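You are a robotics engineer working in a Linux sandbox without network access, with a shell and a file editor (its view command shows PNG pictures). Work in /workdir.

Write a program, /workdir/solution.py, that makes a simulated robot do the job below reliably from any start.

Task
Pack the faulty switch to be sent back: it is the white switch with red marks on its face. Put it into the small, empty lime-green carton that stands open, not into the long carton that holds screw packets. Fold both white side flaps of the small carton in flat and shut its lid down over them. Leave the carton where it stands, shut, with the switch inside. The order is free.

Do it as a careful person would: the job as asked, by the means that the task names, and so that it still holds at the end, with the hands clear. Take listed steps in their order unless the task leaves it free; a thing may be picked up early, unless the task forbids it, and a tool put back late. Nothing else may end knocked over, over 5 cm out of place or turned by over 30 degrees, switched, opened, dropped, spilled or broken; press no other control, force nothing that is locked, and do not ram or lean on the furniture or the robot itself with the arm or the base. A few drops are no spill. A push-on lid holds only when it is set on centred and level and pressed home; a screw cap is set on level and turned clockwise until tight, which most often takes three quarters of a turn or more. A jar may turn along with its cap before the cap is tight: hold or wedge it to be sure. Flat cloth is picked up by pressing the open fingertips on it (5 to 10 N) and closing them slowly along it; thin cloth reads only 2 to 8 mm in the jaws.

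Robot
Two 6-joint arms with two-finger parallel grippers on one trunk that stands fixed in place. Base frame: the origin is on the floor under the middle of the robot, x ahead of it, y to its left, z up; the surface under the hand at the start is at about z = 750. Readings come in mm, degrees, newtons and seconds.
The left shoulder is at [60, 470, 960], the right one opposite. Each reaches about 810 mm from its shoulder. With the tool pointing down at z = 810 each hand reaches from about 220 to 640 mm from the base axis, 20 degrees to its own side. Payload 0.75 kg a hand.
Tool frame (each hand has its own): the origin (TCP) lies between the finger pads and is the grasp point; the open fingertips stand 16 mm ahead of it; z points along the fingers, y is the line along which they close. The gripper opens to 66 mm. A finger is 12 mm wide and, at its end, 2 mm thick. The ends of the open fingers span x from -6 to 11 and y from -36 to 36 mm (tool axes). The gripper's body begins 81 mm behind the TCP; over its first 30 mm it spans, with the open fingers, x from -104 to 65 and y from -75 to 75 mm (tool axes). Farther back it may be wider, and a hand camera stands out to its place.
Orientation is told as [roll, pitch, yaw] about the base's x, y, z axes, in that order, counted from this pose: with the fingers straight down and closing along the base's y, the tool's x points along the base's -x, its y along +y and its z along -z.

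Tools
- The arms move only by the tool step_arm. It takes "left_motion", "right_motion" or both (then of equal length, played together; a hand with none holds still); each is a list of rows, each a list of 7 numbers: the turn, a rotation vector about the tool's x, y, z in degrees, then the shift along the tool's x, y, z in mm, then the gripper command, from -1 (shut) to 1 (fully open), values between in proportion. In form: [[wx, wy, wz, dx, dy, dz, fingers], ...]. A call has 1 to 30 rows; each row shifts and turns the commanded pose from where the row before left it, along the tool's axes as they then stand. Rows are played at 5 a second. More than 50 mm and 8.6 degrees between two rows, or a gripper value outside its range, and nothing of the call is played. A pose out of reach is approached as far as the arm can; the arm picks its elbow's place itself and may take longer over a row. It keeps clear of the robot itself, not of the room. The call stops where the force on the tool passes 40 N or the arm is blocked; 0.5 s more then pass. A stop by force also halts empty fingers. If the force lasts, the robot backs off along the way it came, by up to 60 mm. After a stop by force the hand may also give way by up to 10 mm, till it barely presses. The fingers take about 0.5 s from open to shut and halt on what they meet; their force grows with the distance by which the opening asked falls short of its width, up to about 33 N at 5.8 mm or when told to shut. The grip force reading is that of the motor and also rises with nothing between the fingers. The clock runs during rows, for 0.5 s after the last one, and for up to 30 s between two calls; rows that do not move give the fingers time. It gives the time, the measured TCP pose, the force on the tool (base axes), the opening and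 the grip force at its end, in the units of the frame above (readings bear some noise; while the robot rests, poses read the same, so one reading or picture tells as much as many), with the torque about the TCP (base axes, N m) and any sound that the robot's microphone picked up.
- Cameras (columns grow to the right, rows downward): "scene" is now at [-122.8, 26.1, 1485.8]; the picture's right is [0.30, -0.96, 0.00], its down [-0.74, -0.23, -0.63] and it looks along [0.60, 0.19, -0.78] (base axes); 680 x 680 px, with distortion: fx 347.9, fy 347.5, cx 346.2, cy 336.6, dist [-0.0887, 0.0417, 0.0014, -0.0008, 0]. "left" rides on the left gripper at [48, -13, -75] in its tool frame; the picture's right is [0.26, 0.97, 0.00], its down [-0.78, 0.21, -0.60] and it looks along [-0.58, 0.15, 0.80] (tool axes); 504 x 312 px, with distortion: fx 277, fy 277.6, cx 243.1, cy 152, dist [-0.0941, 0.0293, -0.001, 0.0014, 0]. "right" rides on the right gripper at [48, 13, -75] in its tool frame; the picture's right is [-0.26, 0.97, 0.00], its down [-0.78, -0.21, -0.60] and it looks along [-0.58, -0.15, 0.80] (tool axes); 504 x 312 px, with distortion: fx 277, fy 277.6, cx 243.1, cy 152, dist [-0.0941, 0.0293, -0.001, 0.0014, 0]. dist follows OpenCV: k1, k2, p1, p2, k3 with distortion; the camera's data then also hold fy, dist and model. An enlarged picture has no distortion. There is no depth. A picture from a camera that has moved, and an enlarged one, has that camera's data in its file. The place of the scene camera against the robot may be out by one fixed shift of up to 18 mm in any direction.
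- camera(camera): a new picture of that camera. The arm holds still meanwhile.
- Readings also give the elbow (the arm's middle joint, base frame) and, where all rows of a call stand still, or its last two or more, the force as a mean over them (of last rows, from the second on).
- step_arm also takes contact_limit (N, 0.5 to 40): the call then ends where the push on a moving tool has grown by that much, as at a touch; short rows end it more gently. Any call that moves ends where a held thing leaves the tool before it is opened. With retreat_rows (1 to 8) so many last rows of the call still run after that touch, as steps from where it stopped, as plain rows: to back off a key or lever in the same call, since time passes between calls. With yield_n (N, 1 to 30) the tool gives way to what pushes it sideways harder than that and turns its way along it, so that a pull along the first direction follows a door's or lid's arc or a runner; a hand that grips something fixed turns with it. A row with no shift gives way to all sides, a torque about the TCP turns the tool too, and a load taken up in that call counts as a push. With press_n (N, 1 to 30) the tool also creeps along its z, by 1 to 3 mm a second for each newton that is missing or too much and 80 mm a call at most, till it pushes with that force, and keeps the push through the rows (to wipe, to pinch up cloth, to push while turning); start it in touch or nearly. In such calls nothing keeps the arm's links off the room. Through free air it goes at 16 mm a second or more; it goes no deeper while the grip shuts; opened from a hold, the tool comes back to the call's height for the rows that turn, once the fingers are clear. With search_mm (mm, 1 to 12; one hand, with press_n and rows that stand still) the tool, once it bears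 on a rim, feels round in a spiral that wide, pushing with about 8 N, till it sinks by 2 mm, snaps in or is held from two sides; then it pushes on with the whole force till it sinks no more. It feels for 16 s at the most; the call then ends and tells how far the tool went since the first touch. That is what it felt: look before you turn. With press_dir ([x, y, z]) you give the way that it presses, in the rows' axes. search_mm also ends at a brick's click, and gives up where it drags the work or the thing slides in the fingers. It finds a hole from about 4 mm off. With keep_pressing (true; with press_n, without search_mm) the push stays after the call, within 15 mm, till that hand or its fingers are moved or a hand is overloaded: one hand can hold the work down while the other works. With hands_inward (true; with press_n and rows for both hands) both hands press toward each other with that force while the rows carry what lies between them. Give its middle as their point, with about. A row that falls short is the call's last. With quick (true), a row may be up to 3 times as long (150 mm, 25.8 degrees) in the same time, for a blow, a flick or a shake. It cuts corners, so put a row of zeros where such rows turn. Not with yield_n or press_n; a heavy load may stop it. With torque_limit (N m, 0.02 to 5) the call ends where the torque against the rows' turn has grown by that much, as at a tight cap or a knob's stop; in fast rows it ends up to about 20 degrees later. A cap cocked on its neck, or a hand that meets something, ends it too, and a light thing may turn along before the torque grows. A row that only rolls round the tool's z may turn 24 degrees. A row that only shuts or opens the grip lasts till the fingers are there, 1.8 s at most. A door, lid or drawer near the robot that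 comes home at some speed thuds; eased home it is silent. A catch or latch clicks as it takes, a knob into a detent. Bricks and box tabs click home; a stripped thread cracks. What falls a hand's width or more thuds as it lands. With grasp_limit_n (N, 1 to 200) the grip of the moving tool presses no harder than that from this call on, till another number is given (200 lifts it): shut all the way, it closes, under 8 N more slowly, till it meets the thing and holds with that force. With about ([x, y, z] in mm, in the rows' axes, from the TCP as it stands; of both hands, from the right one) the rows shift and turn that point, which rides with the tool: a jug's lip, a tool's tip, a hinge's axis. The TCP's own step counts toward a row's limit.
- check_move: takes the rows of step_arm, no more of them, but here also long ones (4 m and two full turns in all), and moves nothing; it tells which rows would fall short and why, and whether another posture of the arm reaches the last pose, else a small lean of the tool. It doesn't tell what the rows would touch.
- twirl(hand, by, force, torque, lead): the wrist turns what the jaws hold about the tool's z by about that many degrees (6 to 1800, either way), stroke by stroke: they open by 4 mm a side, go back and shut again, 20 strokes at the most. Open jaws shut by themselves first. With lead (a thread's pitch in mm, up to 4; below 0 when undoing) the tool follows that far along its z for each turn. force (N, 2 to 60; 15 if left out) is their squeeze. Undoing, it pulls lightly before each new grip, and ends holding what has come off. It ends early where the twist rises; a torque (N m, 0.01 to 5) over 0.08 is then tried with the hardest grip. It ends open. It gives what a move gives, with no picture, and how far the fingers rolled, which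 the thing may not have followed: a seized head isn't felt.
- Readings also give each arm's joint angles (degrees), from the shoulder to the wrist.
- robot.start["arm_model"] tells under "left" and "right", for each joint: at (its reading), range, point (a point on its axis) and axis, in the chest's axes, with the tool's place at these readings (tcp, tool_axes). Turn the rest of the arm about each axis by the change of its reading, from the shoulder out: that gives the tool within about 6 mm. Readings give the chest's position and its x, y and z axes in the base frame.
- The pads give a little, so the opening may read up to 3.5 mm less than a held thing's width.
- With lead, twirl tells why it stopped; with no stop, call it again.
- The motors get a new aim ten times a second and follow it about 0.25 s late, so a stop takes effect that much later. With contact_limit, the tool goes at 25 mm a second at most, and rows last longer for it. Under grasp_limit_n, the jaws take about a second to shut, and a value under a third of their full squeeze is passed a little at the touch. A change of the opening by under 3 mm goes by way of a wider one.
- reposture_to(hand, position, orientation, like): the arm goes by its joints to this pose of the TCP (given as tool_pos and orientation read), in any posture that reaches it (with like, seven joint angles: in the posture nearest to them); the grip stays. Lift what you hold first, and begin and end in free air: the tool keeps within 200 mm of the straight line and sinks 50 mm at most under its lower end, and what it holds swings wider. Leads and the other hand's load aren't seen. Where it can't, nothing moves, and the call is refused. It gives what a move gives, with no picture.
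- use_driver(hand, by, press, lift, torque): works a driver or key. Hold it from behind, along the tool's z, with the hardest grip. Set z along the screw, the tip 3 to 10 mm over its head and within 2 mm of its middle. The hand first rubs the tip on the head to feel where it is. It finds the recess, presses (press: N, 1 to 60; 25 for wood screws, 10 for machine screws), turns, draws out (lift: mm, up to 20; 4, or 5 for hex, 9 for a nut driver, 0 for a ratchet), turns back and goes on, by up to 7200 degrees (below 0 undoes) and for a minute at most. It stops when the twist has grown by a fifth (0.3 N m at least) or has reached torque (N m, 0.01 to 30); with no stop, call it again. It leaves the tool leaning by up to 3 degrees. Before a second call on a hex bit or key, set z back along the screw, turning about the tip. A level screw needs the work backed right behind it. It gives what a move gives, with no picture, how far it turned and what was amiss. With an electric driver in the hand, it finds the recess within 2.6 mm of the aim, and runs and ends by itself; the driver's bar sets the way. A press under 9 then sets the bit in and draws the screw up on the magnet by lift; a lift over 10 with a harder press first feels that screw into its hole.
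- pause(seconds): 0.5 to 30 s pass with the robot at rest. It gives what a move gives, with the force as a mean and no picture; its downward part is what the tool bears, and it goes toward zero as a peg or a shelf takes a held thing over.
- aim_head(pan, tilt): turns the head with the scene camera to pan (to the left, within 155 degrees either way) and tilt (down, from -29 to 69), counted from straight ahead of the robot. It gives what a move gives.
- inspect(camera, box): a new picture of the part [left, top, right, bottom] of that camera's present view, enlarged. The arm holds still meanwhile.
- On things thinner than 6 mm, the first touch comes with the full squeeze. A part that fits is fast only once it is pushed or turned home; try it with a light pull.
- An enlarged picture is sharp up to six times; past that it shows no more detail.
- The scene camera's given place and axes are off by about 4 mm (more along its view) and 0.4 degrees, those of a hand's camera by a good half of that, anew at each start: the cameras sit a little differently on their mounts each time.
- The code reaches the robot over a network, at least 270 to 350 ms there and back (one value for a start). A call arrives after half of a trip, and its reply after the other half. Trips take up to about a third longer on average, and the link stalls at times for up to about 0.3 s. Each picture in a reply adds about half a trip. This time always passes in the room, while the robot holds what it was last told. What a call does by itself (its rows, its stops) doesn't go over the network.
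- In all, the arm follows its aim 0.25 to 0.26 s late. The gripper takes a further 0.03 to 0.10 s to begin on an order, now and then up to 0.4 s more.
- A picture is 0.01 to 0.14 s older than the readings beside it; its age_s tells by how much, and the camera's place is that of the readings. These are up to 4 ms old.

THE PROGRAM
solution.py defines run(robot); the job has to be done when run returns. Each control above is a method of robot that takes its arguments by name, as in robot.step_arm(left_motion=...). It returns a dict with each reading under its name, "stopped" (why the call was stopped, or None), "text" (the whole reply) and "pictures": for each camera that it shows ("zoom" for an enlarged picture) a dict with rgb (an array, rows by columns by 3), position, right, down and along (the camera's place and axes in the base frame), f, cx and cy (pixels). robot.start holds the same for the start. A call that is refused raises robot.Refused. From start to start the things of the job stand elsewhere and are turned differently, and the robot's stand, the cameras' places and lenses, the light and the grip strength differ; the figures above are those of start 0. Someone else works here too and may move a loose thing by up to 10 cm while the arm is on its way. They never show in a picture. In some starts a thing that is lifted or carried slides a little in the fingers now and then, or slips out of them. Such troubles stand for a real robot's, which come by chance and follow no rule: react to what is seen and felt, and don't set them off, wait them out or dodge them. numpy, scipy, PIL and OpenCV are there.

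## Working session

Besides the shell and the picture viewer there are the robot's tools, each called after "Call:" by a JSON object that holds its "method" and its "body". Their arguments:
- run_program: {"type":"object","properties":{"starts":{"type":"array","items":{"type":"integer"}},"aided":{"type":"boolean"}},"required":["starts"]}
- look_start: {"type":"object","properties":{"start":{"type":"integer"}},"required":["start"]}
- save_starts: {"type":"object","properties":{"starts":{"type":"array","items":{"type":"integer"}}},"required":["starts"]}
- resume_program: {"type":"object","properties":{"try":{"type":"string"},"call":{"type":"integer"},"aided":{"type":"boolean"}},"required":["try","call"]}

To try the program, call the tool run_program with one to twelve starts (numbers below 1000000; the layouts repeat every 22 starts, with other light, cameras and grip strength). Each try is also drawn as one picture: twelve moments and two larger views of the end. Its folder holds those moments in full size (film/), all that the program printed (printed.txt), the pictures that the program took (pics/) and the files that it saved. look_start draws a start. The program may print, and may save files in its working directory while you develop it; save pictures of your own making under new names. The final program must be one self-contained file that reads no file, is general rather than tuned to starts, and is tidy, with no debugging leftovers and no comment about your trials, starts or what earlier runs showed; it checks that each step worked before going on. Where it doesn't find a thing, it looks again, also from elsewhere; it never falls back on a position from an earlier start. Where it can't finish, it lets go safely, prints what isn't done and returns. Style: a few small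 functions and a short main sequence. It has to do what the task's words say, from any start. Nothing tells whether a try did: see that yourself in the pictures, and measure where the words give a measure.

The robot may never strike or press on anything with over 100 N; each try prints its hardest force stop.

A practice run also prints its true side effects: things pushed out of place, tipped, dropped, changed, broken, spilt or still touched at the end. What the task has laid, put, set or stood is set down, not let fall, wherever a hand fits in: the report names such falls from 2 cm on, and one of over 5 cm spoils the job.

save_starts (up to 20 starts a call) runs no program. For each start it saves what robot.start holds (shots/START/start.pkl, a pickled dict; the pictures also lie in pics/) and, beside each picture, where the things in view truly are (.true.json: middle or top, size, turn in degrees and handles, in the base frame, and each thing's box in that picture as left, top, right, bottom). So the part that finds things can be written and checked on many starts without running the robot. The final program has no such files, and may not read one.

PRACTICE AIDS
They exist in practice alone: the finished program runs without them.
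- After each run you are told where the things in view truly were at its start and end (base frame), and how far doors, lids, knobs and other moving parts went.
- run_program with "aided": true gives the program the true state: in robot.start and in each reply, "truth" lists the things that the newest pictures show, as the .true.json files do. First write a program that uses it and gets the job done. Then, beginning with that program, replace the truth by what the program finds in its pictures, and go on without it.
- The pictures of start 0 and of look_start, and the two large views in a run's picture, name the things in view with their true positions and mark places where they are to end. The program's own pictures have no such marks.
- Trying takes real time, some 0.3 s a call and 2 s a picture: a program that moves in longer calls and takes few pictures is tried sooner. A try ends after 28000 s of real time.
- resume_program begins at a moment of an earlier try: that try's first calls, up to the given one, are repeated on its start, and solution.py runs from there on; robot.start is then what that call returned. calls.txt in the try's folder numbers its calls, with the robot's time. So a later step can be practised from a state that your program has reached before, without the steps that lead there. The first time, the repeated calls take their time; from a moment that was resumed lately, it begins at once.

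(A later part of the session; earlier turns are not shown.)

View /tmp/m1.png

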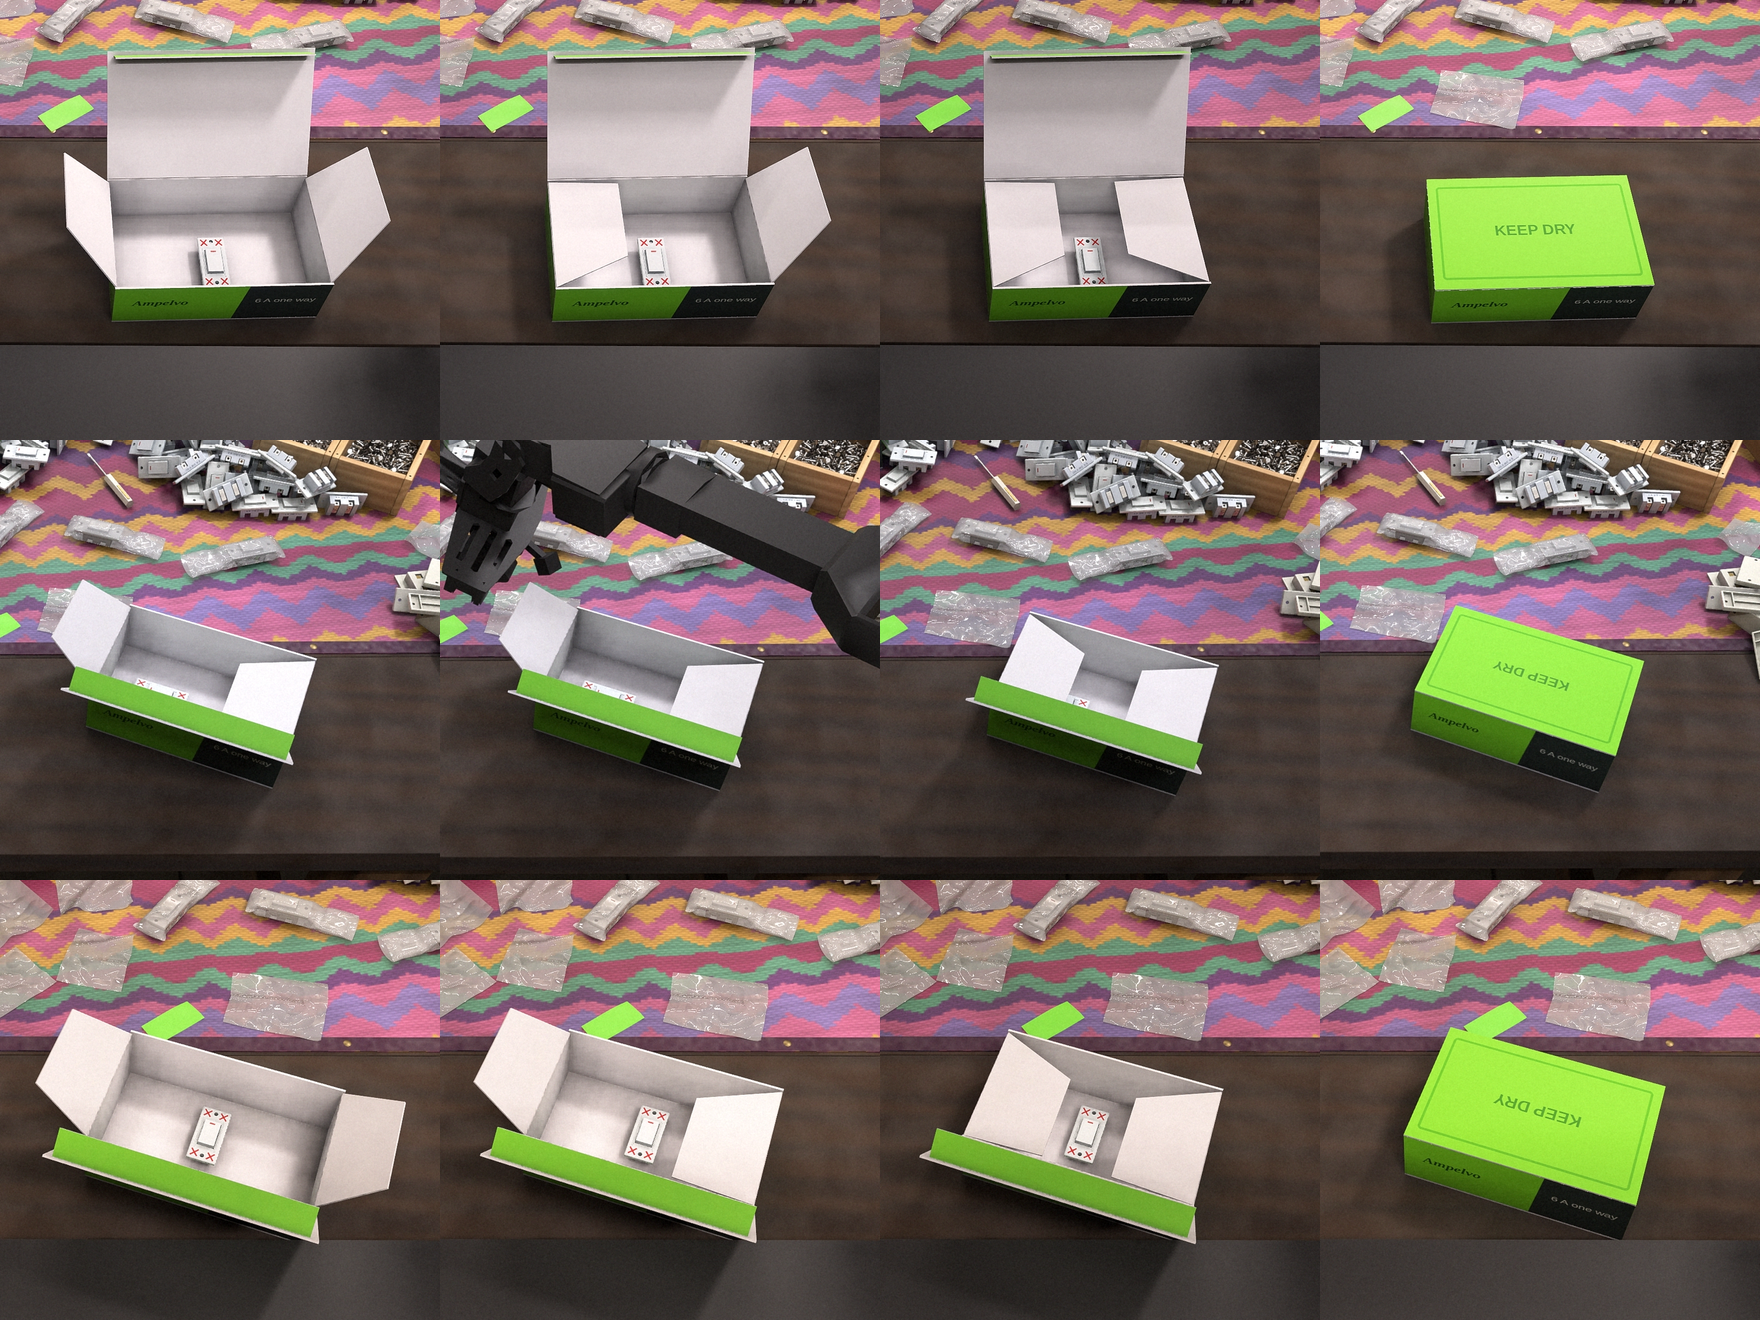

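View /tmp/m2.png

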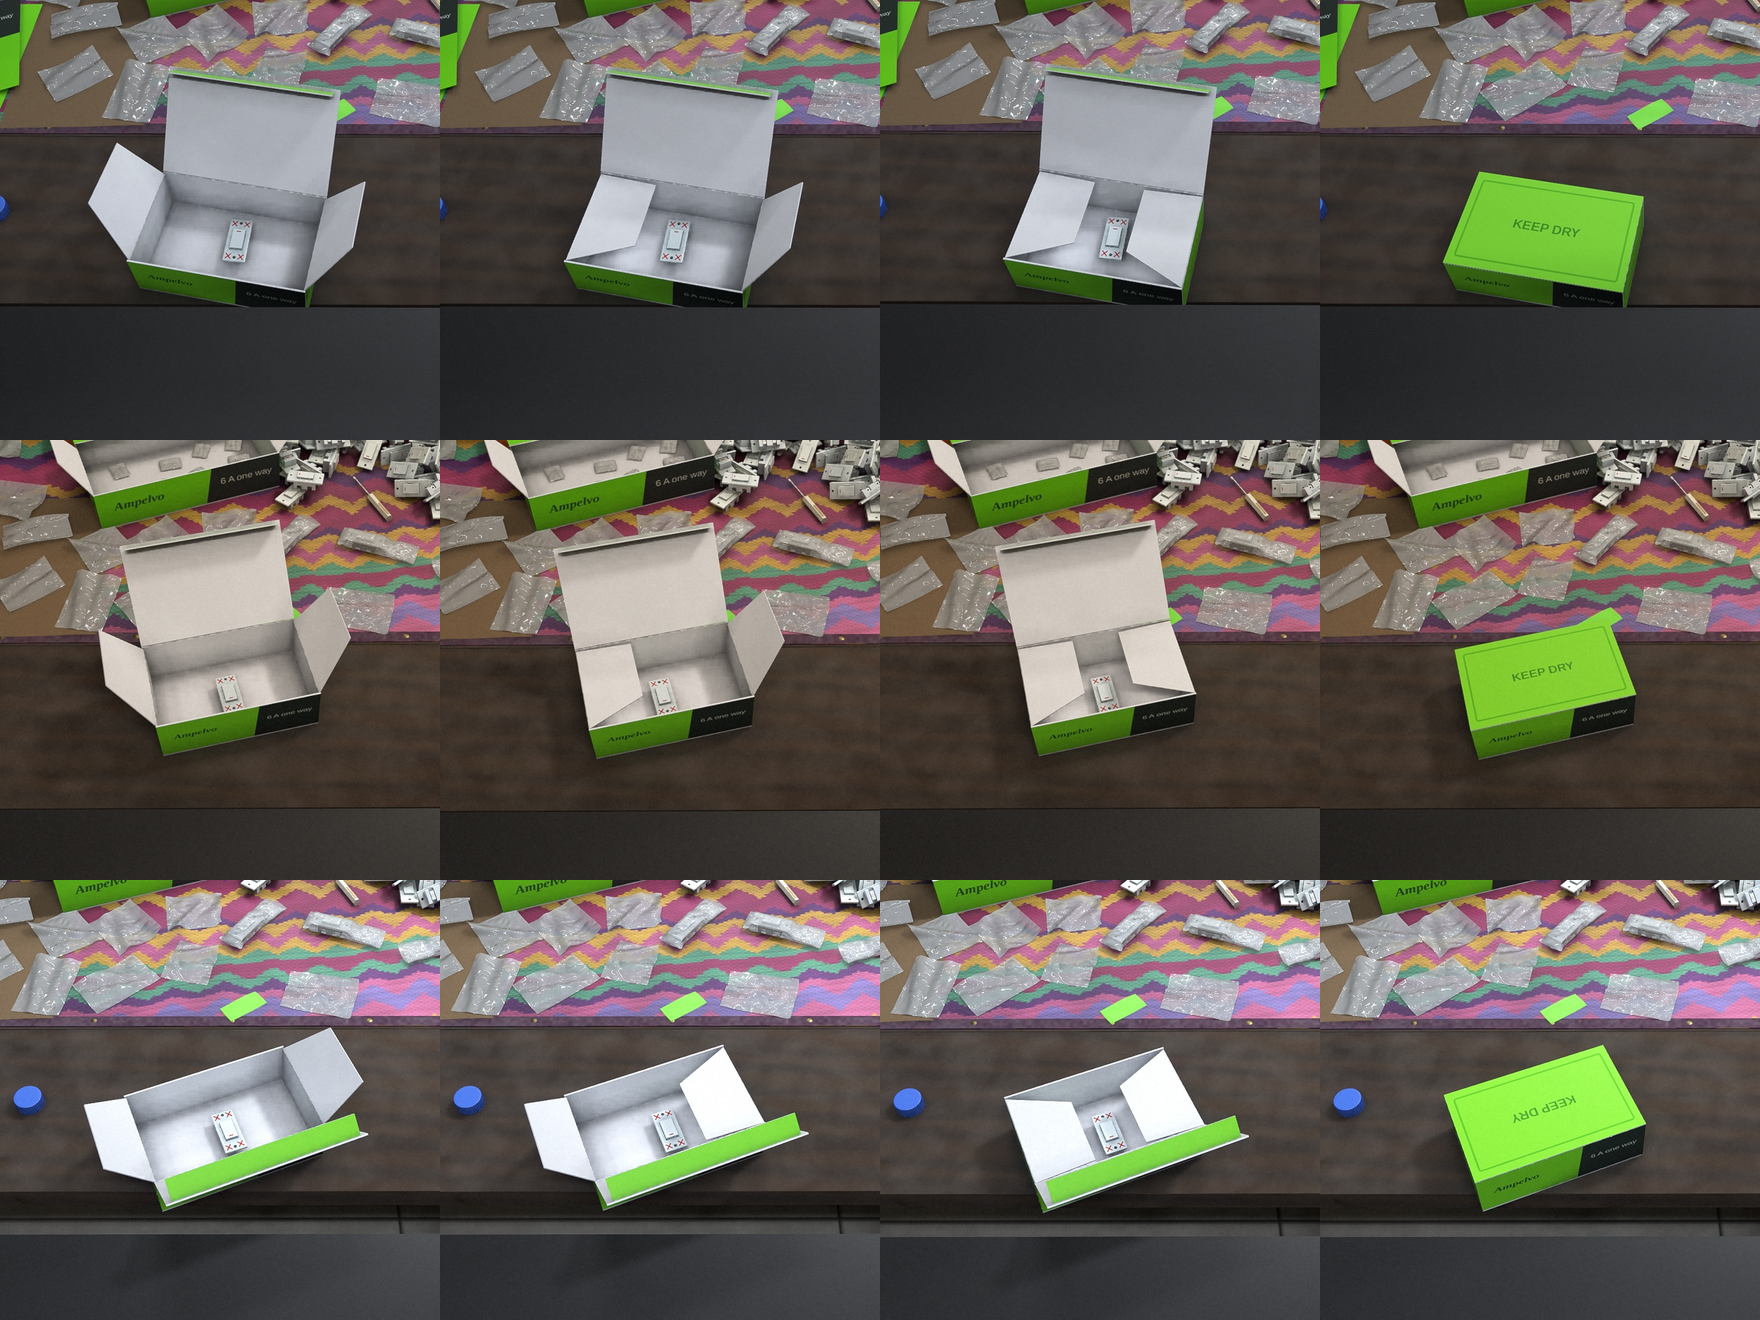

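```bash
cd /workdir && for d in runs/049_* runs/053_*; do cmp -s $d/solution.py solution.py && echo -n "same " || echo -n "DIFF($d) "; done; echo; cat runs/049_*/printed.txt runs/053_*/printed.txt | sort | uniq -c; python3 -m py_compile solution.py && echo compiles; grep -nE "open\(|imwrite|\.save\(|pickle|truth|DEBUG|debug|np\.load|imread" solution.py; grep -nE "^(import|from) " solution.py; grep -n "print(" solution.py; sed -n '/^def run/,$p' solution.py
```

```text
same same same same same same same same same same same same same same same same same same same same same same 
     22 Done: the switch is in the carton, with the flaps folded in and the lid shut.
      1 Setback: the fingers missed the second side flap
compiles
8:from contextlib import suppress
9:from dataclasses import dataclass, replace
10:from functools import cache, cached_property
11:from itertools import product
13:import cv2
14:import numpy as np
15:from scipy import ndimage
16:from scipy.optimize import least_squares
17:from scipy.spatial.transform import Rotation
1162:            print(f"Setback: {trouble}")
1173:        print("Not done: the switch is not in the carton, and the carton is not shut.")
1177:            print(f"Not done: {hinge.name} is not folded flat, and the carton is not shut.")
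1179:    print("Done: the switch is in the carton, with the flaps folded in and the lid shut.")
def run(robot):
    arms = [Arm(robot, side) for side in ("right", "left")]
    clear_hands(arms)
    head = Head(robot)
    if not persist(pack_switch, 6, head, arms):
        print("Not done: the switch is not in the carton, and the carton is not shut.")
        return
    for part, hinge in enumerate(HINGES):
        if not persist(fold, 3, head, arms, part):
            print(f"Not done: {hinge.name} is not folded flat, and the carton is not shut.")
            return
    print("Done: the switch is in the carton, with the flaps folded in and the lid shut.")
```

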